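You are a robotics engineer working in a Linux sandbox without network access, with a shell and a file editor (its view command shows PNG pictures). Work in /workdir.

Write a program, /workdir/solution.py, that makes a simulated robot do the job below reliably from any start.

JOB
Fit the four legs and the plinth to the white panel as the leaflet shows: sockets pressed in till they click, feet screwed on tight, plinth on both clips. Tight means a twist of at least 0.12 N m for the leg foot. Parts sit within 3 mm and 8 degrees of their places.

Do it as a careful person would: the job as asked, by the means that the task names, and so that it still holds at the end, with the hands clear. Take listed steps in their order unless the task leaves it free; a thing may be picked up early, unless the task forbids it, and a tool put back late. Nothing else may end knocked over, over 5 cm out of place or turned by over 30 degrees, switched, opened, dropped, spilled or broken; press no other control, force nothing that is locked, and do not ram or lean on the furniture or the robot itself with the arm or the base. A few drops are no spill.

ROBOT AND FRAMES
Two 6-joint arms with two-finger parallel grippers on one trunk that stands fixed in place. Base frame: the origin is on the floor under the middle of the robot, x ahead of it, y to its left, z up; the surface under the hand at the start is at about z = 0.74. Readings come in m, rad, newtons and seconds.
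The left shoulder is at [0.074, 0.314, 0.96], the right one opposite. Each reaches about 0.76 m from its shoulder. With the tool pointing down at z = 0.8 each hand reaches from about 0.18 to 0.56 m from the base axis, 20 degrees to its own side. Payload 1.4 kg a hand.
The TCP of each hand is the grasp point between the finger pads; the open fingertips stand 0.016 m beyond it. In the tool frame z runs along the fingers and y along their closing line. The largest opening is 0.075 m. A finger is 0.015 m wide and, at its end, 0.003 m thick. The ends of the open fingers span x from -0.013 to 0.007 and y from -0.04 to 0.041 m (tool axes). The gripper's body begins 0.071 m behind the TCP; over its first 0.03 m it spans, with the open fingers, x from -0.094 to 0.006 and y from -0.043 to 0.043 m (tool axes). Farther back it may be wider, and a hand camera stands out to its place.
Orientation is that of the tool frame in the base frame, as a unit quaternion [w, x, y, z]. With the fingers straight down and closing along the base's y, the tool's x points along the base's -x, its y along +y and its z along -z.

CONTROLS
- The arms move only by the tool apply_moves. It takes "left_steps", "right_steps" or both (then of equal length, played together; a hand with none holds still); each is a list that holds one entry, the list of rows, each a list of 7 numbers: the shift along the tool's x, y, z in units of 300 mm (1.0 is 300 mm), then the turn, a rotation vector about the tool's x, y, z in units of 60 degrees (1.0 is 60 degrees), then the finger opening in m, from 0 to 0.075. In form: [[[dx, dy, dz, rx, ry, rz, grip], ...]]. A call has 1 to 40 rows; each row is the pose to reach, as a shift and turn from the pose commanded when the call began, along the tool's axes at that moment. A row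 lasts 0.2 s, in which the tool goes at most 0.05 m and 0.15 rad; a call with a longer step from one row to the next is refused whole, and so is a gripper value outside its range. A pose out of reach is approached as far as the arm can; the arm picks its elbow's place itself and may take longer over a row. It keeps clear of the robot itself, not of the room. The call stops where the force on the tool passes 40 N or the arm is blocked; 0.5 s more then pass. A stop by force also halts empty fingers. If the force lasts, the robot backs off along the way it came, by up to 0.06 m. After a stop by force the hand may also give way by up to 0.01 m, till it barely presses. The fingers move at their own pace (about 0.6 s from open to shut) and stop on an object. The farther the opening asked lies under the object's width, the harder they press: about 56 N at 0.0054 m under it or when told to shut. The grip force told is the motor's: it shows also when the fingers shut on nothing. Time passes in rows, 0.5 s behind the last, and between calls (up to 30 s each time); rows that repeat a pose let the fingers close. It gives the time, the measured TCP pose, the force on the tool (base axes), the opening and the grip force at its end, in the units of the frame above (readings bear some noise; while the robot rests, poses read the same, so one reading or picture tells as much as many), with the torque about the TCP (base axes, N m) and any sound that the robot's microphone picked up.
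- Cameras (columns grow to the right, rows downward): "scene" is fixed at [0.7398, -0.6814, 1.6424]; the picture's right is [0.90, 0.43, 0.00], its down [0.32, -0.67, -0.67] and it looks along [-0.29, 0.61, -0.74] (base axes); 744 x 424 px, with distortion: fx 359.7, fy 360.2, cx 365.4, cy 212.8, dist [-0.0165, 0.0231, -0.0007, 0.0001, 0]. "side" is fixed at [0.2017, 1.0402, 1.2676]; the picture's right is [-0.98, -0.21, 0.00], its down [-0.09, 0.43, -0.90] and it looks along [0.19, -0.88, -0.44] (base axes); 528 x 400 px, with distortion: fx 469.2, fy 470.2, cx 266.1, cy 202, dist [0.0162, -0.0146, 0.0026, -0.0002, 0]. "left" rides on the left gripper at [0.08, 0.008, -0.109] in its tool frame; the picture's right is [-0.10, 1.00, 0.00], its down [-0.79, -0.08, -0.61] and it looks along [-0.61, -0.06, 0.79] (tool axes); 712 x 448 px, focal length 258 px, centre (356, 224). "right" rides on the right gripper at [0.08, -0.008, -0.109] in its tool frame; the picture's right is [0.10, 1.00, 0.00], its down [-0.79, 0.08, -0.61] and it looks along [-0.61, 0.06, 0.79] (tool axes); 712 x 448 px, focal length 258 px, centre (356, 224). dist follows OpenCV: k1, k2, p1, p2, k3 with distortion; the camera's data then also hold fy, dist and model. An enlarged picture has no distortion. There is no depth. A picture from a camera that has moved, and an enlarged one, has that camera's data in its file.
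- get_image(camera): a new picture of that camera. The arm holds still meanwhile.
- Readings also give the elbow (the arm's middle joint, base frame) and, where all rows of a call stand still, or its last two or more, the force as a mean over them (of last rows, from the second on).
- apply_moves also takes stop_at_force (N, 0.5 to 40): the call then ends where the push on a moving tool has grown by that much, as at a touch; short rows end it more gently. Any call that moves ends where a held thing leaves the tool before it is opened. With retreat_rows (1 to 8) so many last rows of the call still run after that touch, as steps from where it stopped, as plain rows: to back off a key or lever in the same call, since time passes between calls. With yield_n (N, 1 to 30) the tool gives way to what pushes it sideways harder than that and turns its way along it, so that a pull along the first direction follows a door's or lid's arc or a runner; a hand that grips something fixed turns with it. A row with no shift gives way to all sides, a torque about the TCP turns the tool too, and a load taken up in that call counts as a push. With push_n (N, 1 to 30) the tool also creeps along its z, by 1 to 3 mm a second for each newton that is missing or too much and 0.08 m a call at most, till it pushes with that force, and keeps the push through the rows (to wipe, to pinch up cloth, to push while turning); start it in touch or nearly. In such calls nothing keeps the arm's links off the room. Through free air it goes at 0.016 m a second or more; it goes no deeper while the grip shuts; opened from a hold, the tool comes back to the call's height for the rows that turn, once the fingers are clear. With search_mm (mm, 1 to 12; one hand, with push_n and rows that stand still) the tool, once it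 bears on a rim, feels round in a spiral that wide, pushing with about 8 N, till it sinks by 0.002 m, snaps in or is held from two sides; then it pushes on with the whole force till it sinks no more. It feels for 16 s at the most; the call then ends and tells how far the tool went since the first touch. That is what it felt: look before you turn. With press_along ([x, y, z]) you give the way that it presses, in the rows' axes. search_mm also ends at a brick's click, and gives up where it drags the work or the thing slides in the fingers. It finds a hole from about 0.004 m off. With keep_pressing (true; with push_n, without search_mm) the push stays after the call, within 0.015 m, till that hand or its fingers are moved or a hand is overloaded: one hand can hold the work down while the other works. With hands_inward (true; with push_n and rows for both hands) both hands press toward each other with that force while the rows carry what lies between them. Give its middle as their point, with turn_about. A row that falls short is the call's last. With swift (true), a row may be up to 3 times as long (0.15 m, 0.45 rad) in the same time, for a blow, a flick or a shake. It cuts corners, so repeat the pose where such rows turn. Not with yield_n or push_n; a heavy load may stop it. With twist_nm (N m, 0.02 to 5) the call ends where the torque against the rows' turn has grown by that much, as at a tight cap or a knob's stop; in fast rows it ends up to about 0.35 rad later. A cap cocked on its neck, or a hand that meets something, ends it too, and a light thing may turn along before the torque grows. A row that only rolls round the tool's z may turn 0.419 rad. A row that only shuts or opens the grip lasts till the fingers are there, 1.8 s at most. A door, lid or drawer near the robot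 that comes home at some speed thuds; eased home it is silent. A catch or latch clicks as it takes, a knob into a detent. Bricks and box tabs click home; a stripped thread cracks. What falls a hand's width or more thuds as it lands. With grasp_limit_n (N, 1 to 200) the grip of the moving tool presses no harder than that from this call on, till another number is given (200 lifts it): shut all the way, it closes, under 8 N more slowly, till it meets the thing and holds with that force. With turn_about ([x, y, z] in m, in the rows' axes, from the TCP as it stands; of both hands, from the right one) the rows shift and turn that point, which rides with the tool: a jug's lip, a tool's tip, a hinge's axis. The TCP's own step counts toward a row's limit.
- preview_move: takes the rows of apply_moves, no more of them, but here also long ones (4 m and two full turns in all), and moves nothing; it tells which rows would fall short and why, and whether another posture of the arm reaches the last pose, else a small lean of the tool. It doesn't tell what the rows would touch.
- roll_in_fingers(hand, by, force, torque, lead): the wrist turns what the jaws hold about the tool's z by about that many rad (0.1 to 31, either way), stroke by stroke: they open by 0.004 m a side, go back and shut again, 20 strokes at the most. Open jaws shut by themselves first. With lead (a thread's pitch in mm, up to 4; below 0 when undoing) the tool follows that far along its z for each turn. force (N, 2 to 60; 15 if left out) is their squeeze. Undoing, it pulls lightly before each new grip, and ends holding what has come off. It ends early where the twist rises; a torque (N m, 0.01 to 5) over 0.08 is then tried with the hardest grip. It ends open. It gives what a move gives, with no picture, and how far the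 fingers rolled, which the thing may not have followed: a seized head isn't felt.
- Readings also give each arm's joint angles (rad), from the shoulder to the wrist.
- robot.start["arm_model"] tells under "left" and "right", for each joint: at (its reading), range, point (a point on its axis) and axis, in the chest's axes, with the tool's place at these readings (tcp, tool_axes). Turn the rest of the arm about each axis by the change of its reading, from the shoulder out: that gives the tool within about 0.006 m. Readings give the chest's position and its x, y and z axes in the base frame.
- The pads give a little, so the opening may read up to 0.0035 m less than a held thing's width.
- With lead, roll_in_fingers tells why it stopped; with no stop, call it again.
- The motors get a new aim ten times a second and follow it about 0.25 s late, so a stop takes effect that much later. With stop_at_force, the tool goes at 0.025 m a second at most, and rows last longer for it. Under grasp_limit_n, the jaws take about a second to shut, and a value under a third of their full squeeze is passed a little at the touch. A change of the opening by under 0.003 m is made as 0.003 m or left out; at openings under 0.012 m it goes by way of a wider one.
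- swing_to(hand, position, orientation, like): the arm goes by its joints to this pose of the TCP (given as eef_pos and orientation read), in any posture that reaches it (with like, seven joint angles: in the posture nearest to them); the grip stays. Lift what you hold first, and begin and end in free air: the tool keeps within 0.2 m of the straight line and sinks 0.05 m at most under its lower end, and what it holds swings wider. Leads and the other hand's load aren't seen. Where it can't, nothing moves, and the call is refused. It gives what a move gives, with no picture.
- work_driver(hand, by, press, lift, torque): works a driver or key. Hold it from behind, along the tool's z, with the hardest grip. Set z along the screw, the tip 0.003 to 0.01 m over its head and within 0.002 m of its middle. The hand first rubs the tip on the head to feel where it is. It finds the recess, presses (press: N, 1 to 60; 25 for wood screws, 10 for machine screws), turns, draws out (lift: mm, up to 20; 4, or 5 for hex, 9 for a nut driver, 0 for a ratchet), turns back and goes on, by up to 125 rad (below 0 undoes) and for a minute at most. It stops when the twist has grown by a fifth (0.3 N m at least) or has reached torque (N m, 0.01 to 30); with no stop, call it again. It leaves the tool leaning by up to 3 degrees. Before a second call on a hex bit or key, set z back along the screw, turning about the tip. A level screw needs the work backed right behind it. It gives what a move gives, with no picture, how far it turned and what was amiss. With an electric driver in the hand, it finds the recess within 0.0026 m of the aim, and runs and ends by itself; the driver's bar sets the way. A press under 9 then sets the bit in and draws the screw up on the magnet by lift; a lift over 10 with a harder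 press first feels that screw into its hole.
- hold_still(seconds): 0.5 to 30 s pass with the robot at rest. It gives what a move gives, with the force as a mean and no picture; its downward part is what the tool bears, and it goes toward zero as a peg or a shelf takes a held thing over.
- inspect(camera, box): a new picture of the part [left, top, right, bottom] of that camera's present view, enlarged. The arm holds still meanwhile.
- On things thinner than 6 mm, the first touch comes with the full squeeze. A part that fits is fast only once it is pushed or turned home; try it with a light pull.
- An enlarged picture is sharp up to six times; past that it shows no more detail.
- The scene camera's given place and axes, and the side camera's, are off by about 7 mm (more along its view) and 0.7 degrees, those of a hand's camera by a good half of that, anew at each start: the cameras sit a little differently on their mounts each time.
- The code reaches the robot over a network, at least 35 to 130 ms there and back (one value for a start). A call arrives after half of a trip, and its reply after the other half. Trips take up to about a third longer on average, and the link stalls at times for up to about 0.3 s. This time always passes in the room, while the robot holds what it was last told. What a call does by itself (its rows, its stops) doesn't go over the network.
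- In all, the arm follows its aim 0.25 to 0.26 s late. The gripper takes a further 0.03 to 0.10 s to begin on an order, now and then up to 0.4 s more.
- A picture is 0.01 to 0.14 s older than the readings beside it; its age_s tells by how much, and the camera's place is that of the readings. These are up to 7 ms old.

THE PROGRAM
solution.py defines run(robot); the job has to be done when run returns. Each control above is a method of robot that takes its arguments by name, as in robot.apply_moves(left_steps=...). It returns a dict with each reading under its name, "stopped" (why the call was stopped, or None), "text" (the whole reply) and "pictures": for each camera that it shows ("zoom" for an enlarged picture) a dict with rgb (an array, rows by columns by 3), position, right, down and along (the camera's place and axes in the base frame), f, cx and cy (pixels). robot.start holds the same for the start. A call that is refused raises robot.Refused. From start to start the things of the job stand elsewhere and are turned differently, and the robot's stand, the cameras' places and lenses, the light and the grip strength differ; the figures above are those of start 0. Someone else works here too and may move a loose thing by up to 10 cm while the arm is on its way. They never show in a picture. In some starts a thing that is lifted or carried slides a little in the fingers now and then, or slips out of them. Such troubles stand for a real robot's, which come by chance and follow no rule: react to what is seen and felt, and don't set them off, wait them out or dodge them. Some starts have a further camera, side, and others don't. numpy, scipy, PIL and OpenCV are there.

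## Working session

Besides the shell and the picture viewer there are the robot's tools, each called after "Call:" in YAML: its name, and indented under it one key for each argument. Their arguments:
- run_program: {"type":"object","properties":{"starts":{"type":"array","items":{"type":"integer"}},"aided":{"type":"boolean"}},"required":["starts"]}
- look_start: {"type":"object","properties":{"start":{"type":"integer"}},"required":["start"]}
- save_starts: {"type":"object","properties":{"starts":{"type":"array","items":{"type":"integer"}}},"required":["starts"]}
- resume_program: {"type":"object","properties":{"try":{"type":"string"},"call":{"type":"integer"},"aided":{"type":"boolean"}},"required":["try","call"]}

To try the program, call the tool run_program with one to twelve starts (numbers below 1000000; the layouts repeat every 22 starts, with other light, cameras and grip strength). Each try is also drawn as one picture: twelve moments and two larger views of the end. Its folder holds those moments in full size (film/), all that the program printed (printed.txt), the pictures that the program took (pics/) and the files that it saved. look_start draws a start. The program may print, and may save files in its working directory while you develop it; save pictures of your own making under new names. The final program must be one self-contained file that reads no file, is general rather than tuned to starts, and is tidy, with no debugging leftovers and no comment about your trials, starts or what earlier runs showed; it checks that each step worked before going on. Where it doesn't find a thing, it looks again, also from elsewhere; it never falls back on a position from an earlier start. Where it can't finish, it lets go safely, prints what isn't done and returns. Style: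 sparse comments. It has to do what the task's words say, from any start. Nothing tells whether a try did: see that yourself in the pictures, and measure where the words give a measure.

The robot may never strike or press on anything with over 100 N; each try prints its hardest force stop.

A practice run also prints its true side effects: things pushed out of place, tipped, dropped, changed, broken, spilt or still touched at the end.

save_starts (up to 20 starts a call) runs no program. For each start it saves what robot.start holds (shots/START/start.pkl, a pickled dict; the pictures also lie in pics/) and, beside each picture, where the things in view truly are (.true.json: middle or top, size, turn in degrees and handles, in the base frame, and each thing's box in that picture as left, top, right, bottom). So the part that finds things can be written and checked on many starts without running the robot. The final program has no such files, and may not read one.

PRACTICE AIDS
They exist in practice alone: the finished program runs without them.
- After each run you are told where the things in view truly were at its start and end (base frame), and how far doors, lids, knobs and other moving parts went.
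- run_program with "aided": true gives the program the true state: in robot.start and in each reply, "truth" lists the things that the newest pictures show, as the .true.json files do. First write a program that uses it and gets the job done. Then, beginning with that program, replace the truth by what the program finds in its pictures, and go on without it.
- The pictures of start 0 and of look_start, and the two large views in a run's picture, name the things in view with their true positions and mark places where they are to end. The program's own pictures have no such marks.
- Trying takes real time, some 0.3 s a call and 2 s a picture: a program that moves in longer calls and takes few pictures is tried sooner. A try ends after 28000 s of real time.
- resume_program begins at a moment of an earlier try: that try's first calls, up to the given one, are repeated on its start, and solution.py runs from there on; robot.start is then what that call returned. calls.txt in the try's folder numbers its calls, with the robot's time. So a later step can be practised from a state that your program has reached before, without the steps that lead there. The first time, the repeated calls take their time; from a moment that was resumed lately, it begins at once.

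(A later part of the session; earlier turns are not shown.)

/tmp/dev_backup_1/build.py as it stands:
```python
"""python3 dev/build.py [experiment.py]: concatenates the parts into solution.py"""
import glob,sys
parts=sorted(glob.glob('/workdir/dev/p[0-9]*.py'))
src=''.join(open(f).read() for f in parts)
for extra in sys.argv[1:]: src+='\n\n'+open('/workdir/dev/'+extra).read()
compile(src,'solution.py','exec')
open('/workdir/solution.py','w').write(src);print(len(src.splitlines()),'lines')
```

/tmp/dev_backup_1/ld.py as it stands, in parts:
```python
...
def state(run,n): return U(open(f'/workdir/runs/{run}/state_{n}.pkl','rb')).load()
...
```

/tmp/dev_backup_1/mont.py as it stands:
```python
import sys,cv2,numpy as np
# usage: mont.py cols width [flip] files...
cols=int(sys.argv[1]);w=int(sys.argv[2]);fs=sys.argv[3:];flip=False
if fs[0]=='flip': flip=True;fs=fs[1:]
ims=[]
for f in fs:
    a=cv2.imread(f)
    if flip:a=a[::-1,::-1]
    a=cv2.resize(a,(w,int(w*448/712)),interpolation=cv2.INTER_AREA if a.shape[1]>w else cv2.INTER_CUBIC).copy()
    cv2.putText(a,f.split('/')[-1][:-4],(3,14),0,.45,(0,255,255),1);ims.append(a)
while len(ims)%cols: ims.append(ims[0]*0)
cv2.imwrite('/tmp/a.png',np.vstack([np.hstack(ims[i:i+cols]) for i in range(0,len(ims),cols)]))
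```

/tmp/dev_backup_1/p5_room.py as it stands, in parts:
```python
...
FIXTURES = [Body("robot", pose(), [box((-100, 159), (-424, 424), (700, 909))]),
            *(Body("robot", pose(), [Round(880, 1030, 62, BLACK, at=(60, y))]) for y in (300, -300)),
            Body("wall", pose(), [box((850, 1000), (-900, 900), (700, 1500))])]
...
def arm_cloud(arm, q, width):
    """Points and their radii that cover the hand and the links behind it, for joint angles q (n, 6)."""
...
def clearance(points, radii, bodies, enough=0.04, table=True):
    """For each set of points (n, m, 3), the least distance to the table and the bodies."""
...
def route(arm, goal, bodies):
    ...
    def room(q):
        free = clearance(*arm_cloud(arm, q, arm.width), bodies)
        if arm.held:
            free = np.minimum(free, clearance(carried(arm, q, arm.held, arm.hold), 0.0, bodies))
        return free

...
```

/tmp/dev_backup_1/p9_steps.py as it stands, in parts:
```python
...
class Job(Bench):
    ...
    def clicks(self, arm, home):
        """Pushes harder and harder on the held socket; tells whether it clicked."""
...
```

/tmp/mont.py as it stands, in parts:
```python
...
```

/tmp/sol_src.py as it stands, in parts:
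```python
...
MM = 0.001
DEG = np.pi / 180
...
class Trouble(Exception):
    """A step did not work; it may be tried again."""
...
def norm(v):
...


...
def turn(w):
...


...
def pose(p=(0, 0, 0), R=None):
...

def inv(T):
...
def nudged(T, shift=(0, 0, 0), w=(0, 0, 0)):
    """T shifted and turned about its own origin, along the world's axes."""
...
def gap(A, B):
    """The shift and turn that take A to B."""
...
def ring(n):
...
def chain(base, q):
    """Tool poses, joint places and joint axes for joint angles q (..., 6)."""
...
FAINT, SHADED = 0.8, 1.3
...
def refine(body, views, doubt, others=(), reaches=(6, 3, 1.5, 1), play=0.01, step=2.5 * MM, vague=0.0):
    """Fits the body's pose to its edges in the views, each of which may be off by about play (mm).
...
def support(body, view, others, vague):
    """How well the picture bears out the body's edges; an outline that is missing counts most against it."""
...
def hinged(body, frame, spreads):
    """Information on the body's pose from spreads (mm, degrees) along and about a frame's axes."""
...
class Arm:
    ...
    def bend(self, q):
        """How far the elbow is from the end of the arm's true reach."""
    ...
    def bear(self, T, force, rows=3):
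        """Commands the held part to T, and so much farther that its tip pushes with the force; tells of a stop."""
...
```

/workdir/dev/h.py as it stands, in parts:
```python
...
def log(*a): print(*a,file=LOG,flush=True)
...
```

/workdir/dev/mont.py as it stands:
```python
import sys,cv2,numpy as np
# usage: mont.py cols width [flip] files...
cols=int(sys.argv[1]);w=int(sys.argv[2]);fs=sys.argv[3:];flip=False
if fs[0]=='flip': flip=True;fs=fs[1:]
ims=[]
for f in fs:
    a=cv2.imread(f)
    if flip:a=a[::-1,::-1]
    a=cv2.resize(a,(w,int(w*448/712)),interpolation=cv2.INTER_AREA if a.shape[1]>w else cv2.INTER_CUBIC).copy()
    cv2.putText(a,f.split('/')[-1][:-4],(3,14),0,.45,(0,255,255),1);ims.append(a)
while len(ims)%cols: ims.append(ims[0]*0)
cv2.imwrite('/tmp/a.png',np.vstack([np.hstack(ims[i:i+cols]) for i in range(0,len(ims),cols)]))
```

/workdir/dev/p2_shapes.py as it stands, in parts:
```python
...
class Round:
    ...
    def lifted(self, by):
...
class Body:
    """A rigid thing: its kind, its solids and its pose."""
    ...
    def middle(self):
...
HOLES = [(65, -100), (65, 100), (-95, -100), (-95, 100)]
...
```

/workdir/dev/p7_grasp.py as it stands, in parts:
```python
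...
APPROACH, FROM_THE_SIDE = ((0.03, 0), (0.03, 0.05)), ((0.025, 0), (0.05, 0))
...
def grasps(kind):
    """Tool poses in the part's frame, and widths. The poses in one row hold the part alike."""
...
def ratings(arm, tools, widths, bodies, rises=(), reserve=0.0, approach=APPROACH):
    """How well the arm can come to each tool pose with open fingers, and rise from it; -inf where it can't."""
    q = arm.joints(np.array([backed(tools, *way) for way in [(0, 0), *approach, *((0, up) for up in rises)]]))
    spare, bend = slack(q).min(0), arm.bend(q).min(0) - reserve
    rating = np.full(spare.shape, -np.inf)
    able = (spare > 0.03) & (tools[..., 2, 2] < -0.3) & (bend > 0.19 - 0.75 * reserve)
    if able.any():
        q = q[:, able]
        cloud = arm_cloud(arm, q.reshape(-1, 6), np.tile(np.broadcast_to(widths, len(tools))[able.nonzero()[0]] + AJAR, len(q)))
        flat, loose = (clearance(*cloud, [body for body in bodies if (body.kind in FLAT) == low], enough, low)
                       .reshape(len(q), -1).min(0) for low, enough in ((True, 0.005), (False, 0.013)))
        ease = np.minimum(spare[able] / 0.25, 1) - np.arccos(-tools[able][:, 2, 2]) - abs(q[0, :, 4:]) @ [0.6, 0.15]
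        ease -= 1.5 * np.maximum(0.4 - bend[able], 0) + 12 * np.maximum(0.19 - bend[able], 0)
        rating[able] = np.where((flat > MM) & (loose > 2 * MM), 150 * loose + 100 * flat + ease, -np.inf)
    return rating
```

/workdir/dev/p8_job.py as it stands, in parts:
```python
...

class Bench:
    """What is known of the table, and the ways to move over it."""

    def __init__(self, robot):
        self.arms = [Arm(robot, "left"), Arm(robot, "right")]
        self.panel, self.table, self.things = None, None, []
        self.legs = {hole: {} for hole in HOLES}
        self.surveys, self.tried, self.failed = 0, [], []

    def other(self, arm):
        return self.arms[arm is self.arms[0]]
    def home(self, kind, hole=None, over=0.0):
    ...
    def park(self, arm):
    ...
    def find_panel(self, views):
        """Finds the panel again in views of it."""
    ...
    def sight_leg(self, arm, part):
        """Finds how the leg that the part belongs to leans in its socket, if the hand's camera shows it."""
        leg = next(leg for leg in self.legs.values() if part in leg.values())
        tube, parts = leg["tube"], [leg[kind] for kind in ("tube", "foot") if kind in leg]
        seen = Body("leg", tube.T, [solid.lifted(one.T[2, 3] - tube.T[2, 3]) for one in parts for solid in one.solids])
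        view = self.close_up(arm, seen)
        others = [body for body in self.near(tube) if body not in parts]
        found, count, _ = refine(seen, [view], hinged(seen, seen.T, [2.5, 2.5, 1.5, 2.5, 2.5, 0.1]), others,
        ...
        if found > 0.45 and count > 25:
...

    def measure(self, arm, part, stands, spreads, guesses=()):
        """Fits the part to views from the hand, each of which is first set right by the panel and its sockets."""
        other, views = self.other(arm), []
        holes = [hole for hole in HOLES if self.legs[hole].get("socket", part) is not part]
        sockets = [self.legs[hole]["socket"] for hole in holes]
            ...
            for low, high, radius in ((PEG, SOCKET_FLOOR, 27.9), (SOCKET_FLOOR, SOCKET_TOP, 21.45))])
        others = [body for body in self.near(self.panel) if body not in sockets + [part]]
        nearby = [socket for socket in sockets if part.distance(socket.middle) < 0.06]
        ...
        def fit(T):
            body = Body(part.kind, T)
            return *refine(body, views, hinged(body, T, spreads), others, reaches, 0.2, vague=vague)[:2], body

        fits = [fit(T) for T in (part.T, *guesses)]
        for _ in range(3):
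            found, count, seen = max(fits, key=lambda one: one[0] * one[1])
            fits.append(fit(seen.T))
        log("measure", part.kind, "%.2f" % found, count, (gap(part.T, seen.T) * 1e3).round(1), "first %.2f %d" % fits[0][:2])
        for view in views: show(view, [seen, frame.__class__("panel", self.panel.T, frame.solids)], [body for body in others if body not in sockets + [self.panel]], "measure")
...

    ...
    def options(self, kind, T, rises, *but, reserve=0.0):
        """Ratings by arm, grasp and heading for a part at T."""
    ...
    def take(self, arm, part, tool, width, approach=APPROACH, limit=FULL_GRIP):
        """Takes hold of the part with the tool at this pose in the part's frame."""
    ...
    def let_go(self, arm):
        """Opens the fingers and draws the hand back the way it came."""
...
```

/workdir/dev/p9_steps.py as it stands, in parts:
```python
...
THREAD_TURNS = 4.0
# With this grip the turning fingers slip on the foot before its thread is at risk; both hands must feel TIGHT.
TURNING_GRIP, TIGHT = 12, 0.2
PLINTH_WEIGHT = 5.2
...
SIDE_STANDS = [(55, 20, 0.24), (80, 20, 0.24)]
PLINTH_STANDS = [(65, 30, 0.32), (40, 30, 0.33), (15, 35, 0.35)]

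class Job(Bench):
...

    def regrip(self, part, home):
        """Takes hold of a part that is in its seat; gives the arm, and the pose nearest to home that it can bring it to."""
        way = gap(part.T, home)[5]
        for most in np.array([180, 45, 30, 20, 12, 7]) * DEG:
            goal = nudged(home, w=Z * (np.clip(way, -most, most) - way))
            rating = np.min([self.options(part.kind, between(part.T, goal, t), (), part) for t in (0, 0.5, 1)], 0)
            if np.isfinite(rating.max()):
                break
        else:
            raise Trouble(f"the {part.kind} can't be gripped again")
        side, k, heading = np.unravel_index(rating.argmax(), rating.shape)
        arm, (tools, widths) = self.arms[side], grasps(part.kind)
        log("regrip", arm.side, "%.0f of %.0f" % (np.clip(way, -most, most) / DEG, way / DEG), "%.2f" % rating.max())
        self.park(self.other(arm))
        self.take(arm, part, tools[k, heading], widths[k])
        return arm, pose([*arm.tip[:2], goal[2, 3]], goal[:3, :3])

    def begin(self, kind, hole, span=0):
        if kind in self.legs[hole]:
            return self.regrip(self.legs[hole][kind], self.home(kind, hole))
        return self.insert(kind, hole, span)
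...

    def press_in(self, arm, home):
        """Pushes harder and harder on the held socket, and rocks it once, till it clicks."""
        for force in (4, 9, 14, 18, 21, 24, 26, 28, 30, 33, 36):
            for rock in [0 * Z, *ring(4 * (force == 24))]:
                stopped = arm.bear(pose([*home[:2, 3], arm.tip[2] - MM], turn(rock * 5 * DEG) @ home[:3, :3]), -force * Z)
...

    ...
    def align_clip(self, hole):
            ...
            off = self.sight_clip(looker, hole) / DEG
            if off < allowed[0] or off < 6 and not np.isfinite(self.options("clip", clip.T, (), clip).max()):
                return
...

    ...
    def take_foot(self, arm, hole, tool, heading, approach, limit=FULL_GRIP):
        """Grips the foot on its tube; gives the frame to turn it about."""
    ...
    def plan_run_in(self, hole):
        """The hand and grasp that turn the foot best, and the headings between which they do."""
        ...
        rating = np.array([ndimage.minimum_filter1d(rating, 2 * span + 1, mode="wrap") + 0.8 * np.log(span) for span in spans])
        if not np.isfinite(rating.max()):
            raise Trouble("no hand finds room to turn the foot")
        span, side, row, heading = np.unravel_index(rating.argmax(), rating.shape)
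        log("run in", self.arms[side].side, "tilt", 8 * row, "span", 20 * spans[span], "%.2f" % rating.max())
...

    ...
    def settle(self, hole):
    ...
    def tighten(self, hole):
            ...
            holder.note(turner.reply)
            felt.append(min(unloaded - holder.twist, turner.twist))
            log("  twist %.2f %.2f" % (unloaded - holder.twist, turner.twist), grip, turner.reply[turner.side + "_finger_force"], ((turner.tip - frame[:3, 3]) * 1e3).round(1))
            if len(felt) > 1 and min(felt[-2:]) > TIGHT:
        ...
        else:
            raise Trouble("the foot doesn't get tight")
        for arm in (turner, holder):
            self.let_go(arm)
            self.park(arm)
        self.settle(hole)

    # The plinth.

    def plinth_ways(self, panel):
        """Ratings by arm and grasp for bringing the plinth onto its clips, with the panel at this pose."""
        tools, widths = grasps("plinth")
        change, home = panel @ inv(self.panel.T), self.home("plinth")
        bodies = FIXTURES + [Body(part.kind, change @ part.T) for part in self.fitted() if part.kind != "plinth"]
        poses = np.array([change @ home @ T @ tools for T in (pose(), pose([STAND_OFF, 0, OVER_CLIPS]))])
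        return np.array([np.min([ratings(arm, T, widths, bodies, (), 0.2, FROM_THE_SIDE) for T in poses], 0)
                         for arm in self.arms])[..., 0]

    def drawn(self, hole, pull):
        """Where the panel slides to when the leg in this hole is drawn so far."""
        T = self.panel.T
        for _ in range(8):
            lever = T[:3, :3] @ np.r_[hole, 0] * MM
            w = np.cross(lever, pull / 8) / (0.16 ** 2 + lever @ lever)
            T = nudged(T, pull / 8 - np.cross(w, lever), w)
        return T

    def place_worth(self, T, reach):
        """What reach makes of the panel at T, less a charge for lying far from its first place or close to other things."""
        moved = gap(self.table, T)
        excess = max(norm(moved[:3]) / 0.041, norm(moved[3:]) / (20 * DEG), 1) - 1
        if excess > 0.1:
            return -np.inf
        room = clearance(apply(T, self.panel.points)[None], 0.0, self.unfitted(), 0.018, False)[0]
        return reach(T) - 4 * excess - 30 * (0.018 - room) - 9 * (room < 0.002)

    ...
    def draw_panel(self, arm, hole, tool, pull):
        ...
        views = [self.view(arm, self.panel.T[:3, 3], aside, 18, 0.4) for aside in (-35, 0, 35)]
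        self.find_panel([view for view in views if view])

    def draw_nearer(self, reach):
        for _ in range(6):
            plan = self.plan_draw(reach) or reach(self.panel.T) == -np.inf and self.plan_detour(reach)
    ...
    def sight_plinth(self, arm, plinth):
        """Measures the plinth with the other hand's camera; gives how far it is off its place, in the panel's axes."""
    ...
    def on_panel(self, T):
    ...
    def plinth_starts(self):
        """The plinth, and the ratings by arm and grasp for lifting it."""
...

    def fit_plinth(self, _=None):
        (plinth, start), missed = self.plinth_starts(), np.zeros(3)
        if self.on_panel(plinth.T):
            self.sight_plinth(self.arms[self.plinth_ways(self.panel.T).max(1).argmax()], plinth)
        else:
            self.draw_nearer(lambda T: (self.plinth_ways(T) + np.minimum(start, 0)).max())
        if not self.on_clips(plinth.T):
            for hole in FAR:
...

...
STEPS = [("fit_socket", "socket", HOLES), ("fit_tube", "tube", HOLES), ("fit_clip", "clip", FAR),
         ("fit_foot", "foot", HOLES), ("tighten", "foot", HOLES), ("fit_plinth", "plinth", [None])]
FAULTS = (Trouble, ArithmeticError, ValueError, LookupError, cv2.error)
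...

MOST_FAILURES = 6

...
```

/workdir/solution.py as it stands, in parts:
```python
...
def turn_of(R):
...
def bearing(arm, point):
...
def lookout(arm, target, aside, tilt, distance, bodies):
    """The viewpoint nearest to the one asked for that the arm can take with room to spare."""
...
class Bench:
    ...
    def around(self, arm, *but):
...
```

```bash
cd /workdir/dev; rm -rf /tmp/dev_backup_2; mkdir /tmp/dev_backup_2; cp p*.py /tmp/dev_backup_2/; python3 - <<'EOF'
def sub(f,a,b,n=1):
    s=open(f).read();assert s.count(a)==n,(f,a,s.count(a));open(f,'w').write(s.replace(a,b))
sub('p5_room.py','''        free = clearance(*arm_cloud(arm, q, arm.width), bodies)
        if arm.held:''','''        # The wrist has to stay ahead of the shoulder's axis as well.
        ahead = chain(0 * Z, q * [0, 1, 1, 1, 1, 1])[1][:, 4, 0] - 0.04
        free = np.minimum(clearance(*arm_cloud(arm, q, arm.width), bodies), ahead)
        if arm.held:''')
sub('p7_grasp.py','''        ease = np.minimum(spare[able] / 0.25, 1) - np.arccos(-tools[able][:, 2, 2]) - abs(q[0, :, 4:]) @ [0.6, 0.15]
        ease -= 1.5 * np.maximum(0.4 - bend[able], 0) + 12 * np.maximum(0.19 - bend[able], 0)
''','''        trunk = clearance(*cloud, FIXTURES[:1], 0.018, False).reshape(len(q), -1).min(0)
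        tilt = np.arccos(np.minimum(-tools[able][:, 2, 2], 1))
        ease = np.minimum(spare[able] / 0.25, 1) - tilt - abs(q[0, :, 4:]) @ [0.6, 0.15] - 80 * (0.018 - trunk)
        ease -= 1.5 * np.maximum(0.4 - bend[able], 0) + 12 * np.maximum(0.19 - bend[able], 0)
''')
# measuring
sub('p8_job.py','''        seen = Body("leg", tube.T, [solid.lifted(one.T[2, 3] - tube.T[2, 3]) for one in parts for solid in one.solids])
''','''        seen = joined(parts)
''')
sub('p8_job.py','''

class Bench:''','''

def joined(parts):
    """One body for the parts of a leg, the lowest first."""
    T = parts[0].T
    return Body("leg", T, [solid.lifted(part.T[2, 3] - T[2, 3]) for part in parts for solid in part.solids])


class Bench:''')
sub('p8_job.py','''    def measure(self, arm, part, stands, spreads, guesses=()):''','''    def measure(self, arm, part, stands, spreads, guesses=(), pieces=()):''')
sub('p8_job.py','''        other, views = self.other(arm), []
        holes = [hole for hole in HOLES if self.legs[hole].get("socket", part) is not part]''','''        other, views, own = self.other(arm), [], [part, *pieces]
        holes = [hole for hole in HOLES if self.legs[hole].get("socket", part) not in own]''')
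sub('p8_job.py','''if body not in sockets + [part]]''','''if body not in sockets + own]''')
sub('p8_job.py','''            body = Body(part.kind, T)
            return *refine(body, views, hinged(body, T, spreads), others, reaches, 0.2, vague=vague)[:2], body

        fits = [fit(T) for T in (part.T, *guesses)]
        for _ in range(3):
            found, count, seen = max(fits, key=lambda one: one[0] * one[1])
''','''            body = Body(part.kind, T, part.solids)
            found, count, _ = refine(body, views, hinged(body, T, spreads), others, reaches, 0.2, vague=vague)
            return found * count + sum(support(body, view, others, SHADED) for view in views), found, count, body

        fits = [fit(T) for T in (part.T, *guesses)]
        for _ in range(3):
            _, found, count, seen = max(fits, key=lambda one: one[0])
''')
sub('p8_job.py','''"first %.2f %d" % fits[0][:2])''','''"first %.2f %d" % fits[0][1:3])''')
# regrip
sub('p9_steps.py','''    def regrip(self, part, home):
        """Takes hold of a part that is in its seat; gives the arm, and the pose nearest to home that it can bring it to."""
        way = gap(part.T, home)[5]
''','''    def plan_regrip(self, part, home):
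        """The arm and grasp for a part in its seat, and the pose nearest to home that they bring it to; or None."""
        way, (tools, widths) = gap(part.T, home)[5], grasps(part.kind)
''')
sub('p9_steps.py','''            if np.isfinite(rating.max()):
                break
        else:
            raise Trouble(f"the {part.kind} can't be gripped again")
        side, k, heading = np.unravel_index(rating.argmax(), rating.shape)
        arm, (tools, widths) = self.arms[side], grasps(part.kind)
        log("regrip", arm.side, "%.0f of %.0f" % (np.clip(way, -most, most) / DEG, way / DEG), "%.2f" % rating.max())
        self.park(self.other(arm))
        self.take(arm, part, tools[k, heading], widths[k])
''','''            if np.isfinite(rating.max()):
                side, k, heading = np.unravel_index(rating.argmax(), rating.shape)
                log("regrip", self.arms[side].side, "%.0f of %.0f" % (np.clip(way, -most, most) / DEG, way / DEG), "%.2f" % rating.max())
                return self.arms[side], tools[k, heading], widths[k], goal
        return None

    def regrip(self, part, home):
        plan = self.plan_regrip(part, home)
        if not plan:
            raise Trouble(f"the {part.kind} can't be gripped again")
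        arm, tool, width, goal = plan
        self.park(self.other(arm))
        self.take(arm, part, tool, width)
''')
sub('p9_steps.py','''off < 6 and not np.isfinite(self.options("clip", clip.T, (), clip).max()):''','''off < 6 and not self.plan_regrip(clip, self.home("clip", hole)):''')
# pressing
sub('p9_steps.py','''    def press_in(self, arm, home):
        """Pushes harder and harder on the held socket, and rocks it once, till it clicks."""
        for force in (4, 9, 14, 18, 21, 24, 26, 28, 30, 33, 36):
            for rock in [0 * Z, *ring(4 * (force == 24))]:''','''    def press_in(self, arm, home):
        """Pushes harder and harder on the held part till its socket clicks; a bare socket is also rocked once."""
        for force in (4, 9, 14, 18, 21, 24, 26, 28, 30, 33, 36):
            for rock in [0 * Z, *ring(4 * (force == 24 and arm.held.kind == "socket"))]:''')
# tightening
sub('p9_steps.py','''# With this grip the turning fingers slip on the foot before its thread is at risk; both hands must feel TIGHT.
TURNING_GRIP, TIGHT = 12, 0.2''','''# With this grip the turning fingers slip on the foot before its thread is at risk; the hands must feel TIGHT.
TURNING_GRIP, TIGHT = 12, 0.23''')
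sub('p9_steps.py','''            felt.append(min(unloaded - holder.twist, turner.twist))
''','''            twists = unloaded - holder.twist, turner.twist
            felt.append(min(np.mean(twists), 1.5 * min(twists)))
''')
sub('p9_steps.py','''            raise Trouble("the foot doesn't get tight")
        for arm in (turner, holder):
            self.let_go(arm)
            self.park(arm)
        self.settle(hole)
''','''            raise Trouble("the foot doesn't get tight")
        self.done.add(("tighten", hole))
        for arm in (turner, holder):
            self.let_go(arm)
            self.park(arm)
        self.settle(hole)

    def leg_off(self, hole):
        """Measures a leg; gives how far its foot is off its place, with any rise counted twice."""
        self.settle(hole)
        self.legs[hole]["socket"].T = self.home("socket", hole)
        looker, parts = self.arms[hole[1] < 0], [self.legs[hole][kind] for kind in ("socket", "tube", "foot")]
        leg = joined(parts)
        self.park(self.other(looker))
        self.measure(looker, leg, LEG_STANDS, [1, 1, 2, 3, 3, 0.1], [nudged(leg.T, w=way * 2.5 * DEG) for way in ring(4)], parts)
        off = gap(parts[2].T, leg.T @ inv(parts[0].T) @ parts[2].T)
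        log("leg off", hole, (off[:3] * 1e3).round(1), (off[3:5] / DEG).round(1))
        return max(norm(off[:2]), 2 * off[2])

    def check_leg(self, hole):
        """Sees that a leg has stayed upright under load; if not, presses it in again by its foot."""
        for allowed in (2.2, 2.6, 3):
            if self.leg_off(hole) < allowed * MM:
                return
            arm, tool, start, end = self.plan_run_in(hole)
            self.park(self.other(arm))
            self.take_foot(arm, hole, tool, (start + end) / 2, APPROACH)
            arm.held.clicked, home = False, self.home("foot", hole) @ pose(R=turn(Z * (start + end) / 2 * DEG))
            self.press_in(arm, home)
            arm.bear(home, -4 * Z)
            arm.ease()
            self.let_go(arm)
        raise Trouble("the leg doesn't stand upright")
''')
sub('p9_steps.py','''PLINTH_STANDS =''','''LEG_STANDS = [(75, 25, 0.28), (10, 25, 0.28)]
PLINTH_STANDS =''')
sub('p9_steps.py','''        self.find_panel([view for view in views if view])

    def draw_nearer''','''        self.find_panel([view for view in views if view])
        self.done.discard(("check_leg", hole))

    def draw_nearer''')
sub('p9_steps.py','''        (plinth, start), missed = self.plinth_starts(), np.zeros(3)
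        if self.on_panel(plinth.T):
            self.sight_plinth(self.arms[self.plinth_ways(self.panel.T).max(1).argmax()], plinth)
        else:
            self.draw_nearer(lambda T: (self.plinth_ways(T) + np.minimum(start, 0)).max())
        if not''','''        plinth, missed = self.plinth_starts()[0], np.zeros(3)
        if self.on_panel(plinth.T):
            self.sight_plinth(self.arms[self.plinth_ways(self.panel.T).max(1).argmax()], plinth)
        if not''')
sub('p9_steps.py','''    def fit_plinth(self, _=None):''','''    def bring_into_reach(self, _=None):
        """Draws the panel to where a hand can set the plinth on it."""
        plinth, start = self.plinth_starts()
        if not self.on_panel(plinth.T):
            self.draw_nearer(lambda T: (self.plinth_ways(T) + np.minimum(start, 0)).max())

    def fit_plinth(self, _=None):''')
sub('p9_steps.py','''        if not np.isfinite(rating.max()):
            raise Trouble("the plinth can't be brought to its place")''','''        if not np.isfinite(rating.max()):
            self.done.discard(("bring_into_reach", None))
            raise Trouble("the plinth can't be brought to its place")''')
sub('p9_steps.py','''("tighten", "foot", HOLES), ("fit_plinth", "plinth", [None])]''','''("tighten", "foot", HOLES), ("bring_into_reach", "plinth", [None]),
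         ("check_leg", "foot", HOLES), ("fit_plinth", "plinth", [None])]''')
sub('p9_steps.py','MOST_FAILURES = 6','MOST_FAILURES = 8')
EOF
cat e15.py; cat cases.txt; grep -n "checkpoint\|#####" /workdir/runs/062_start22/log.txt | sed -n '/tighten/,$p' | head -30; sed -n '/^class Body/,/^def /p' p2_shapes.py | head -40
```

```text
CASES=[l.split() for l in open('/workdir/dev/cases.txt') if l.strip()]
def run2(robot):
    def off(c):
        B=restore(robot,c[0],int(c[1]))[0]
        return abs(max(a.reply['clock'] for a in B.arms)-robot.start['clock'])+sum(abs(np.array(a.reply[a.side+'_eef_pos'])-robot.start[a.side+'_eef_pos']).sum() for a in B.arms)*100
    c=min(CASES,key=off);log('case',c,off(c))
    B=upgrade(restore(robot,c[0],int(c[1]))[0])
    if len(c)>2: STEPS[:]=[s for s in STEPS if s[0] in c[2].split(',')]
    work(B,unsure=False)
056_start12 433 fit_socket,fit_tube,fit_clip
056_start31 1548
056_start39 1499
737:##### tighten (65, -100) t1812 t1616
761:== checkpoint 1127 tighten
762:##### tighten (65, 100) t1869 t1879
792:== checkpoint 1178 tighten
793:##### tighten (-95, -100) t1975 t1966
820:== checkpoint 1210 fault
849:== checkpoint 1286 stock
850:##### tighten (-95, -100) t2083 t2121
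881:== checkpoint 1339 tighten
882:##### tighten (-95, 100) t2243 t2232
908:== checkpoint 1375 tighten
909:##### fit_plinth None t2312 t2303
945:== checkpoint 1420 drawn
971:== checkpoint 1447 hover
1034:== checkpoint 1518 hover
1122:== checkpoint 1615 fault
1149:== checkpoint 1685 stock
1150:##### fit_plinth None t2659 t2696
1198:== checkpoint 1744 fault
1225:== checkpoint 1814 stock
1226:##### fit_plinth None t2832 t2871
1257:== checkpoint 1853 fault
1284:== checkpoint 1923 stock
1285:##### fit_plinth None t2980 t3018
1316:== checkpoint 1962 fault
1343:== checkpoint 2032 stock
1344:##### fit_plinth None t3127 t3164
1375:== checkpoint 2071 fault
1402:== checkpoint 2141 stock
1403:##### fit_plinth None t3275 t3313
class Body:
    """A rigid thing: its kind, its solids and its pose."""

    def __init__(self, kind, T, solids=None):
        self.kind, self.T, self.solids = kind, T, solids or SHAPES[kind]
        self.fitted, self.clicked, self.found = False, False, 1.0
        self.points = np.vstack([s.skin(10 * MM) for s in self.solids])
        self.centre = (self.points.min(0) + self.points.max(0)) / 2
        self.radius = norm(self.points - self.centre).max()

    @property
    def middle(self):
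        return apply(self.T, self.centre)

    def distance(self, points):
        local = apply(inv(self.T), points)
        return np.min([s.distance(local) for s in self.solids], 0)


HOLES = [(65, -100), (65, 100), (-95, -100), (-95, 100)]
FAR = HOLES[:2]
PEG, SOCKET_FLOOR, SOCKET_TOP, TUBE_TOP, CLIP_TOP, STEM, FOOT_TOP = 11, 15, 41, 126, 16, 24, 44
SLOT_HEIGHT, PLINTH_TOP = 40, 145

SHAPES = {
    "panel": [box((-135, 135), (-150, 150), (-18, 0), WHITE, WOOD * 0.9),
              box((123, 133), (-148, 148), (0, 0.02), BLUE)] + [Round(0, 0.02, 7.7, HOLE, at=at) for at in HOLES],
    "socket": [Round(0, PEG, 7, BLACK), Round(PEG, SOCKET_FLOOR, 27.9, BLACK),
               Round(SOCKET_FLOOR, SOCKET_TOP, 21.45, BLACK, 18.4)],
    "tube": [Round(0, 84, 16.9, BLACK * 0.58, shade=0.95), Round(84, 124, 16.9, BLACK * 0.58, 11.65, shade=0.95),
             Round(124, TUBE_TOP, 15.9, BLACK, 11.65)],
    "clip": [Round(0, CLIP_TOP, 21, IVORY, 18.5), box((20, 31.5), (-4, 4), (0, CLIP_TOP), IVORY),
             Block([(x, s * y, z) for x in (31.5, 34.5) for s in (1, -1)
                    for y, z in ((5, 0), (10, 5), (10, 11), (5, 16))], IVORY)],
    "foot": [Round(0.7, STEM, 10.1, BLACK), Round(STEM, 31.3, 15, BLACK), Round(31.3, 42.3, 25.9, GREY * 0.58, shade=0.95),
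             Round(42.3, FOOT_TOP, 24.5, GREY)],
    "plinth": [box((0, 16), (-150, 150), (0, PLINTH_TOP), GREEN)] + [
        box(x, (c + s * y0, c + s * y1), (SLOT_HEIGHT - h, SLOT_HEIGHT + h))
        for c in (100, -100) for s in (1, -1)
        for x, y0, y1, h in (((-7.8, -5.2), 5.6, 14.2, 17.7), ((-5.2, 0), 11.5, 14.2, 17.7),
```

```bash
cd /workdir/dev; echo "062_start22 1375" > cases.txt; python3 build.py h.py e15.py && python3 -c "
import ast;ast.parse(open('/workdir/solution.py').read())"; sed -n '/^class Round/,/^class Block/p' p2_shapes.py | grep -n "lifted" -A5; python3 - <<'EOF'
exec(open('ld.py').read())
B=state('062_start22',1375)[0]
print(B.done, type(B))
for hole in HOLES:
    parts=[B.legs[hole][k] for k in ('socket','tube','foot')]
    for k in ('socket','tube','foot'): B.legs[hole][k].T=B.home(k,hole)
    leg=joined(parts);arm=B.arms[hole[1]<0]
    print(hole,leg.middle.round(3),[lookout(arm,leg.middle,(turn_of(B.panel.T)[2]-bearing(arm,leg.middle))/DEG-arm.sign*h,t,d,B.around(arm)) is not None for h,t,d in LEG_STANDS])
EOF
```

```text
2716 lines
8:    def lifted(self, by):
9-        solid = copy.copy(self)
10-        solid.low, solid.high = self.low + by, self.high + by
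11-        return solid
12-
13-    def hit(self, o, d):
{('fit_clip', (65, 100)), ('fit_tube', (-95, -100)), ('fit_foot', (-95, -100)), ('fit_tube', (-95, 100)), ('fit_foot', (-95, 100)), ('tighten', (65, -100)), ('fit_clip', (65, -100)), ('fit_socket', (65, -100)), ('fit_socket', (65, 100)), ('tighten', (65, 100)), ('fit_foot', (65, 100)), ('tighten', (-95, -100)), ('fit_tube', (65, -100)), ('tighten', (-95, 100)), ('fit_socket', (-95, -100)), ('fit_socket', (-95, 100)), ('fit_foot', (65, -100)), ('fit_tube', (65, 100))} <class '__main__.Job'>
(65, -100) [ 0.524 -0.049  0.829] [True, True]
(65, 100) [0.523 0.151 0.829] [True, True]
(-95, -100) [ 0.364 -0.05   0.829] [True, True]
(-95, 100) [0.363 0.15  0.829] [True, True]
```

Call:
resume_program:
  try: "062_start22"
  call: 1375

```text
start 22: the program ran to its end; ended at 2765 s after 375 calls; force stops 0; side effects: none; picture: runs/063_start22/film.png
truly, at the start (base frame, m): leg tube middle [0.327, 0.551, 0.803], turned -177.0 degrees; leg tube middle [0.63, 0.395, 0.803], turned -165.0 degrees; leg tube middle [0.38, 0.546, 0.803], turned -6.0 degrees; leg tube middle [0.587, 0.25, 0.803], turned 83.0 degrees; plinth clip middle [0.436, 0.48, 0.748], turned 169.0 degrees; plinth clip middle [0.649, 0.501, 0.748], turned -98.0 degrees; plinth board middle [0.483, -0.346, 0.82], turned 176.0 degrees; leg socket middle [0.319, 0.438, 0.76], turned 172.0 degrees; leg socket middle [0.294, 0.271, 0.761], turned 79.0 degrees; leg socket middle [0.495, 0.362, 0.761], turned -69.0 degrees; leg socket middle [0.516, 0.272, 0.76], turned -19.0 degrees; leg foot middle [0.316, -0.186, 0.762], turned -17.0 degrees; leg foot middle [0.62, -0.17, 0.762], turned 180.0 degrees; leg foot middle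 [0.462, -0.459, 0.762], turned 180.0 degrees; leg foot middle [0.486, -0.242, 0.768], turned -88.0 degrees; plinth rest middle [0.483, -0.35, 0.757], turned -94.0 degrees
truly, at the end (base frame, m): leg tube middle [0.341, 0.165, 0.825], turned 22.0 degrees; leg tube middle [0.474, -0.053, 0.825], turned 41.0 degrees; leg tube middle [0.316, -0.032, 0.825], turned -171.0 degrees; leg tube middle [0.5, 0.145, 0.825], turned -11.0 degrees; plinth clip middle [0.48, -0.055, 0.796], turned -97.0 degrees; plinth clip middle [0.506, 0.144, 0.796], turned -97.0 degrees; plinth board middle [0.524, 0.04, 0.83], turned -97.0 degrees; leg socket middle [0.5, 0.145, 0.767], turned 8.0 degrees; leg socket middle [0.341, 0.166, 0.768], turned -20.0 degrees; leg socket middle [0.474, -0.053, 0.767], turned -123.0 degrees; leg socket middle [0.315, -0.032, 0.767], turned 100.0 degrees; leg foot middle [0.5, 0.145, 0.886], turned -62.0 degrees; leg foot middle [0.341, 0.165, 0.886], turned 137.0 degrees; leg foot middle [0.474, -0.053, 0.886], turned 134.0 degrees; leg foot middle [0.316, -0.032, 0.886], turned -148.0 degrees; socket block middle [0.394, 0.311, 0.749], turned -90.0 degrees
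All steps are done.
```

```bash
cd /workdir; dev/LL 063_start22 150 | cut -c1-150 | head -70; python3 dev/mont.py 4 490 $(ls runs/063_start22/v*_measure.jpg | head -8)
```

```text
case ['062_start22', '1375'] 0.11999999999998956
##### bring_into_reach None t2312 t2303
draw -inf -> 1.51 right (-95, -100) [-0.05  0.02  0.  ] [-0.0375  0.0041  0.      0.      0.     -0.1454]
sight leg 0.77 122 [ -0.6   0.2   0.8  17.5 -29.8   0.1]
grasp miss [-1.9 -1.8 -2.3 -2.2  7.6 -1.7] open 0.066
  width 0.0325 0.034
  drawn 2.5 [-38.3153  17.3358   0.6139] [ 4.9 -3.4 -1.8]
  drawn 3.3 [-39.538   17.4027   0.2509] [ 0.1 -3.   0.5]
  drawn 4.1 [-39.5648  17.4668   0.3615] [-0.9 -2.1  3.3]
  drawn 4.8999999999999995 [-48.1608  20.5719   0.3695] [-2.9 -1.   2. ]
route 0.0030 0.0141 10
panel 1.00 427 [-1.4 -1.  -0.1 -1.4  0.5 11.8]
##### check_leg (65, -100) t2312 t2350
measure leg 0.76 477 [-0.3 -0.2 -0.9 -3.8  8.6 -0.2] first 0.73 413
leg off (65, -100) [ 0.7  0.2 -0.9] [-0.2  0.5]
##### check_leg (65, 100) t2312 t2360
measure leg 0.77 492 [-0.3  0.2 -0.6  0.6  1.2  0. ] first 0.76 487
leg off (65, 100) [-0.2  0.1 -0.6] [0.  0.1]
##### check_leg (-95, -100) t2376 t2366
measure leg 0.78 571 [  0.1   0.3   0.3  -4.1 -43.5  -1. ] first 0.76 545
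leg off (-95, -100) [-5.   0.8  0.2] [-0.2 -2.5]
run in right tilt 16 span 80 4.02
sight leg 0.84 163 [ -0.9   0.1   0.   -8.2 -44.3  -0. ]
grasp miss [-0.6 -0.6  0.8 -4.5  0.3  2.7] open 0.074
  width 0.0503 0.051
  press 4 [0. 0. 0.] [-1.6 -1.5 -1.3] [-4.5 -3.7  3.1]
  press 9 [0. 0. 0.] [-1.8 -2.  -2.3] [-3.8 -3.6 10.4]
  press 14 [0. 0. 0.] [-1.6 -1.8 -3.8] [ 0.7 -0.6 15.8]
  press 18 [0. 0. 0.] [-2.7 -1.1 -4.4] [ 0.1 -0.3 20.3]
  press 21 [0. 0. 0.] [-4.2 -2.7 -6.5] [ 0.   0.2 23.4]
  press 24 [0. 0. 0.] [-4.7 -3.4 -8.6] [ 0.4  1.8 26.3]
  press 26 [0. 0. 0.] [ -5.1  -3.8 -10.6] [ 0.3 -0.2 28.3]
  press 28 [0. 0. 0.] [ -5.6  -4.3 -11.9] [-1.9 -2.7 29.4]
  press 30 [0. 0. 0.] [ -5.6  -4.4 -12.2] [ 1.1  0.6 34.2]
  press 33 [0. 0. 0.] [ -5.7  -4.4 -12.6] [ 1.5  2.  37.6]
  press 36 [0. 0. 0.] [ -6.   -4.3 -12.6] [-2.9 -4.5 36.9]
measure leg 0.85 628 [-0.4 -0.1 -0.4 -3.1  8.6 -0.1] first 0.85 622
leg off (-95, -100) [ 0.6  0.2 -0.4] [-0.2  0.5]
##### check_leg (-95, 100) t2381 t2427
measure leg 0.76 572 [-0.2 -0.2 -0.5  4.1 -1.6 -0.1] first 0.76 570
leg off (-95, 100) [-0.4 -0.6 -0.5] [ 0.2 -0.1]
##### fit_plinth None t2443 t2433
measure clip 0.86 172 [ -0.1   0.4  -0.7   3.7   1.3 -29.9] first 0.86 171
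clip off -0.23259884737063546
measure clip 0.82 157 [ -0.3  -0.5  -0.8  -4.4   2.8 -18.6] first 0.82 155
clip off -0.6600026370367607
plinth grasp right 4 2.641788762288408 1.9045756551174255
relook plinth 0.82 123 [ 1.  -0.6 -0.3  2.5 -1.2 -0.2]
grasp miss [-1.5  0.1 -0.9  0.5  9.5 -3. ] open 0.048
  width 0.0158 0.016
weigh 5.03 [-6.1 -5.3 -2.   1.7 -4.4  8.5] [ 1. -1. -1.  1.  1. -1.]
weigh 5.13 [ 0.4 -1.  -2.4  0.5 -5.8  1.8] [-1. -1. -1.  1.  1.  1.]
carry 0.010846895008029017
weigh 5.49 [-1.1  4.1  8.1 -8.6 -1.3  3.6] [ 1.  1. -1.  1. -1. -1.]
measure plinth 0.76 696 [-1.3 -0.8  0.3 13.8  2.5  6.2] first 0.76 698
plinth off [19.1185  0.1835 36.0612] [ 1.0351 -0.0208  0.2861]
  lowered [ 1.6  3.5 19.8] [ 2.6 -0.2  0.5]
  lowered [-0.8  2.  20. ] [-8.7 -4.5 -2.9]
  lowered [ 2.7 -0.3 19. ] [-7.2 -3.7 -3.5]
measure clip 0.91 200 [-0.6 -0.1 -0.3  3.8  3.7 96.7] first 0.91 200
clip off 5.3059779351348935
measure clip 0.88 168 [-0.7 -0.4 -0.5 -2.4  1.8 70. ] first 0.87 167
clip off 3.3496819249524123
measure plinth 0.79 703 [  3.7   1.7   4.8   5.3 -10.2  -0. ] first 0.79 702
plinth off [20.17    0.9986 39.7717] [ 0.4831 -0.1882 -0.2873]
  lowered [ 3.3  4.7 24.3] [2.5 0.3 1.3]
  lowered [ 2.5  3.7 24.4] [-8.5 -4.9 -2.6]
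  lowered [ 1.5  7.2 24.6] [ 1.3 -0.3  3.5]
measure clip 0.93 209 [ -1.1  -0.1  -0.4   4.6   5.  -46.5] first 0.93 209
clip off 2.644301338560328
```

View /tmp/a.png

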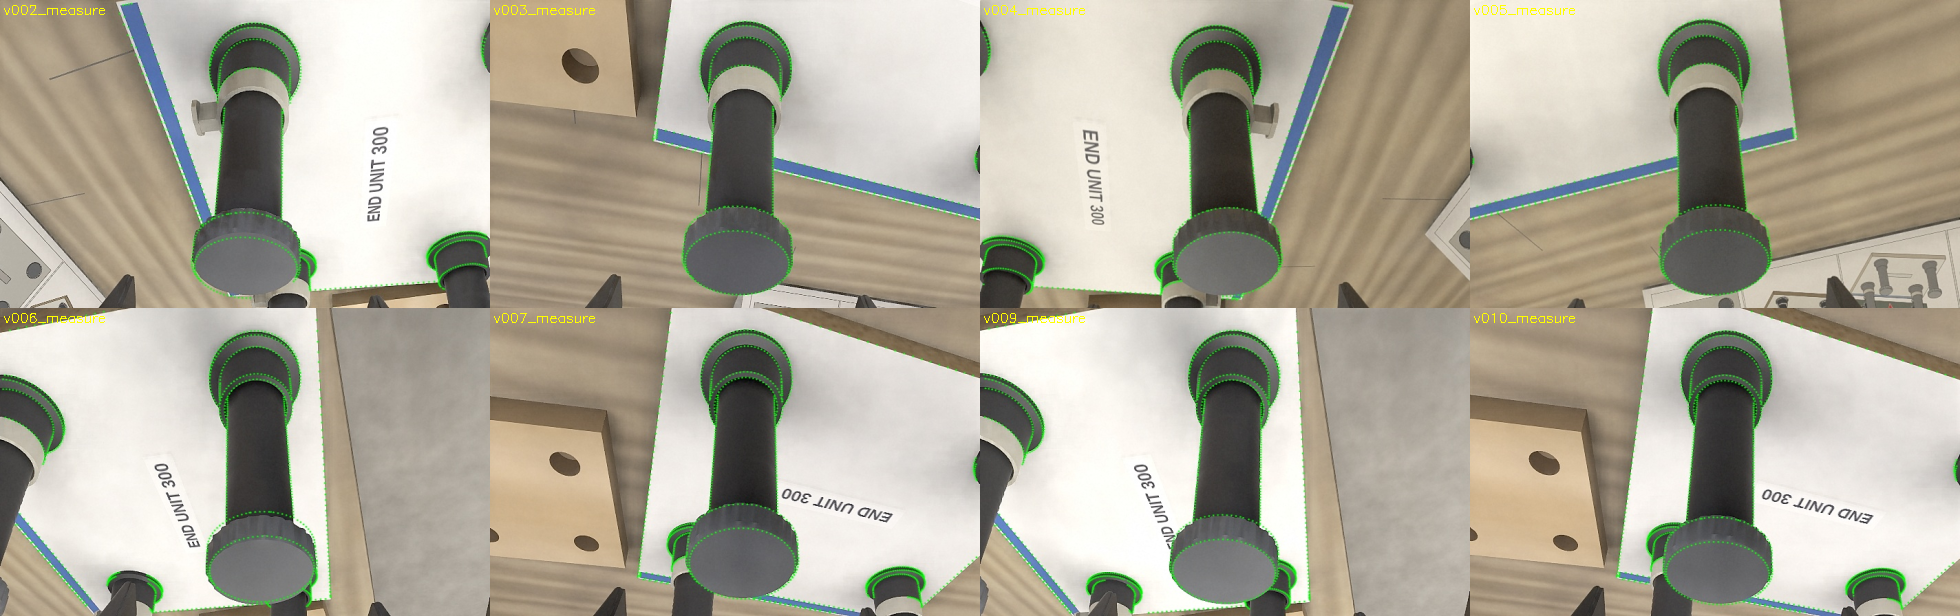

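```bash
cd /workdir; dev/L 063_start22 | sed -n '/fit_plinth/,$p' | grep -v "anchor\|^  \[v\|correct\|swing_to\|checkpoint\|^trim\|^measure" | cut -c1-130 | sed -n 9,70p; sed -n '/"plinth": \[box/,/^}/p' dev/p2_shapes.py
```

```text
weigh 5.13 [ 0.4 -1.  -2.4  0.5 -5.8  1.8] [-1. -1. -1.  1.  1.  1.]
carry 0.010846895008029017
weigh 5.49 [-1.1  4.1  8.1 -8.6 -1.3  3.6] [ 1.  1. -1.  1. -1. -1.]
plinth off [19.1185  0.1835 36.0612] [ 1.0351 -0.0208  0.2861]
  trimmed [ 5.4  5.4 44.1] [ 1.1831 -1.6599 -0.0273]
  lowered [ 1.6  3.5 19.8] [ 2.6 -0.2  0.5]
  trimmed [ 2.   3.6 36.4] [ 0.5346 -1.1564  0.0033]
  lowered [-0.8  2.  20. ] [-8.7 -4.5 -2.9]
  trimmed [ 6.1  2.4 36. ] [ 0.9084 -1.4678 -0.1398]
  lowered [ 2.7 -0.3 19. ] [-7.2 -3.7 -3.5]
clip off 5.3059779351348935
clip off 3.3496819249524123
plinth off [20.17    0.9986 39.7717] [ 0.4831 -0.1882 -0.2873]
  trimmed [ 2.8  4.8 42.6] [ 0.892  -1.0857  0.2604]
  lowered [ 3.3  4.7 24.3] [2.5 0.3 1.3]
  trimmed [ 2.4  2.2 36.6] [ 0.5517 -1.0774 -0.2021]
  lowered [ 2.5  3.7 24.4] [-8.5 -4.9 -2.6]
  trimmed [ 2.1  5.7 38.9] [ 0.7209 -0.6192  0.0265]
  lowered [ 1.5  7.2 24.6] [ 1.3 -0.3  3.5]
clip off 2.644301338560328
clip off 1.0296240358320845
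plinth off [16.8149 -1.0119 34.3915] [ 0.1414  0.1669 -0.0341]
  trimmed [ 1.8  3.8 30.8] [ 0.6294 -0.5371 -0.1299]
  lowered [ 1.9  5.2 23.4] [-7.5 -3.9 -2.5]
  trimmed [ 1.9  5.2 35.2] [ 0.4401 -0.425  -0.1296]
  lowered [-0.   6.5 23.5] [-11.4  -5.   -2.8]
  trimmed [ 1.6 -0.6 35.5] [ 0.5099 -0.8775  0.0679]
  lowered [-1.8 -3.1 15.3] [ 1.2 -0.9 -4.6]
plinth off [-1.5949 -2.9312 14.6384] [-0.4784  0.375  -0.1872]
  trimmed [ 0.4 -0.1  1.5] [ 0.0282 -0.1129  0.0783]
  lowered [-0.1  0.  -0.3] [-7.8 -4.1 -3.6]
  stood [-0.4  2.9  1.3] [-5.3 -3.6  4. ]
plinth off [-0.9875 -1.2304  1.2114] [ 0.3445 -0.3329  0.2584]
clip off -0.26265997272956104
  head [ -2.2338 -99.0816  30.9581]
clip off 0.7514972805343412
  head [ -2.2112 101.6888  29.4815]
    "plinth": [box((0, 16), (-150, 150), (0, PLINTH_TOP), GREEN)] + [
        box(x, (c + s * y0, c + s * y1), (SLOT_HEIGHT - h, SLOT_HEIGHT + h))
        for c in (100, -100) for s in (1, -1)
        for x, y0, y1, h in (((-7.8, -5.2), 5.6, 14.2, 17.7), ((-5.2, 0), 11.5, 14.2, 17.7),
                             ((-1.3, 0), 14.2, 25.8, 9.8))],
    "block": [box((-77, 77), (-77, 77), (0, 18), WOOD)],
    "high block": [box((-77, 77), (-77, 77), (0, 24), WOOD)],
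    "rest": [box((-31, 47), (-62, 62), (-8, 28), WOOD)],
    "leaflet": [Block([(x, y, z) for y in (-215, 215) for x, z in ((0, 0), (164, 265), (200, 0))], WHITE, WHITE * 0.7)],
    "link": [Round(-40, 40, 42, BLACK)],
}
```

```bash
cd /workdir; dev/L 063_start22 | sed -n '/fit_plinth/,$p' | grep "^trim\|trimmed\|lowered\|correct" | cut -c1-110 | sed -E 's/(\.[0-9])[0-9]+/\1/g' | sed -n 3,75p
```

```text
  correct [-0.2 -0.9  4.1 -0.1  0.9 -2.3] [ -1.3  -1.9 -12.9  15.   -0.2  -1.3]
  correct [-0.1 -0.6 -4.   0.   1.3  1.8] [ -1.3  -1.9  19.2 -14.2   2.    3. ]
  correct [-1.7 -0.2 -1.7 -4.   5.2  1.1] [ 1.3 -2.1  8.   1.  -1.3  0.6]
  correct [-1.7 -2.1  2.1 -4.8 -0.6  1.3] [ -1.  -10.4   7.9   7.4  -2.7   5.3]
  correct [ 1.8  0.5  3.2 10.  -7.1  0.6] [-2.6 -2.7 -2.5 -5.8  6.3 -0.2]
  correct [-0.6 -0.6 -2.  -0.9  8.9 -0.7] [-1.4  4.8 -2.5  5.4  3.2 -1.3]
  trimmed [ 5.4  5.4 44.1] [ 1.1 -1.6 -0.0]
  lowered [ 1.6  3.5 19.8] [ 2.6 -0.2  0.5]
  correct [-2.3 -0.8  3.4  2.4 -2.1  3.2] [ -0.1 -15.5  15.3  -1.2   2.6   2.7]
  correct [ 0.8  0.4  1.3  0.6 -1.5  0.3] [ -0.1   3.3 -10.4   5.7   0.1   0.5]
  trimmed [ 2.   3.6 36.4] [ 0.5 -1.1  0.0]
  lowered [-0.8  2.  20. ] [-8.7 -4.5 -2.9]
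  correct [  1.6   1.3   2.6   4.1 -11.7  -3. ] [  1.7  -5.1   3.  -12.5  -3.9  -4. ]
  correct [-2.5 -1.4 -1.8 -7.3  8.8  2. ] [ 0.3 -1.5  4.8 10.  -1.2  3.4]
  trimmed [ 6.1  2.4 36. ] [ 0.9 -1.4 -0.1]
  lowered [ 2.7 -0.3 19. ] [-7.2 -3.7 -3.5]
  correct [ 0.8  1.3 -0.9 -2.6 -5.8  5. ] [  2.6   7.1 -10.2   2.2  -3.2   5.5]
  correct [-0.7 -1.6  3.5 -5.6 -2.9  2.4] [-0.6 -5.5 -6.3 15.9 -4.   7. ]
  correct [ 1.  -0.1  2.7  2.  -4.3 -1.4] [-0.9 -1.7 -6.3  2.9 -0.5 -0.5]
  trimmed [ 2.8  4.8 42.6] [ 0.8  -1.0  0.2]
  lowered [ 3.3  4.7 24.3] [2.5 0.3 1.3]
  correct [-2.5 -2.1  4.3 -2.5 -1.5  2. ] [ -0.8 -16.8  11.7   7.8  -1.2   4.7]
  correct [ 2.4  0.7 -0.7  1.5 -2.3 -3.3] [ -0.8   8.3 -10.7  -2.   -1.1  -2.8]
  trimmed [ 2.4  2.2 36.6] [ 0.5 -1.0 -0.2]
  lowered [ 2.5  3.7 24.4] [-8.5 -4.9 -2.6]
  correct [ 0.8 -0.6  0.6  0.8 -3.4 -1.3] [-1.4 -2.1  2.4 -3.3 -0.7  0.6]
  trimmed [ 2.1  5.7 38.9] [ 0.7 -0.6  0.0]
  lowered [ 1.5  7.2 24.6] [ 1.3 -0.3  3.5]
  correct [ 0.3  1.  -1.4 -4.8  3.7  2.7] [  2.   15.5 -26.   17.2  -2.    2.3]
  correct [-2.3 -2.5  0.5 -2.2  3.4 -1. ] [ -2.  -13.2  19.8  -1.7   0.1   1.4]
  trimmed [ 1.8  3.8 30.8] [ 0.6 -0.5 -0.1]
  lowered [ 1.9  5.2 23.4] [-7.5 -3.9 -2.5]
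  correct [ 0.1 -0.1  2.4  0.8 -9.4  4.2] [ 0.3 -7.3  5.1 -2.9 -1.2  6.3]
  trimmed [ 1.9  5.2 35.2] [ 0.4 -0.4  -0.1]
  lowered [-0.   6.5 23.5] [-11.4  -5.   -2.8]
  correct [-2.5 -0.6  4.3 -1.7  1.5  1.4] [  1.3 -10.8   1.3  12.   -0.6   0.6]
  correct [ 1.1  1.  -0.8  2.9 -0.8 -0.9] [ 0.1  4.8 -3.9 -4.3  1.3 -2.5]
  trimmed [ 1.6 -0.6 35.5] [ 0.5 -0.8  0.0]
  lowered [-1.8 -3.1 15.3] [ 1.2 -0.9 -4.6]
  correct [-1.5 -1.6  1.4 -0.1 -1.  -2.1] [ -1.2 -13.   18.   -6.1  -1.   -0.7]
  trimmed [ 0.4 -0.1  1.5] [ 0.0 -0.1  0.0]
  lowered [-0.1  0.  -0.3] [-7.8 -4.1 -3.6]
```

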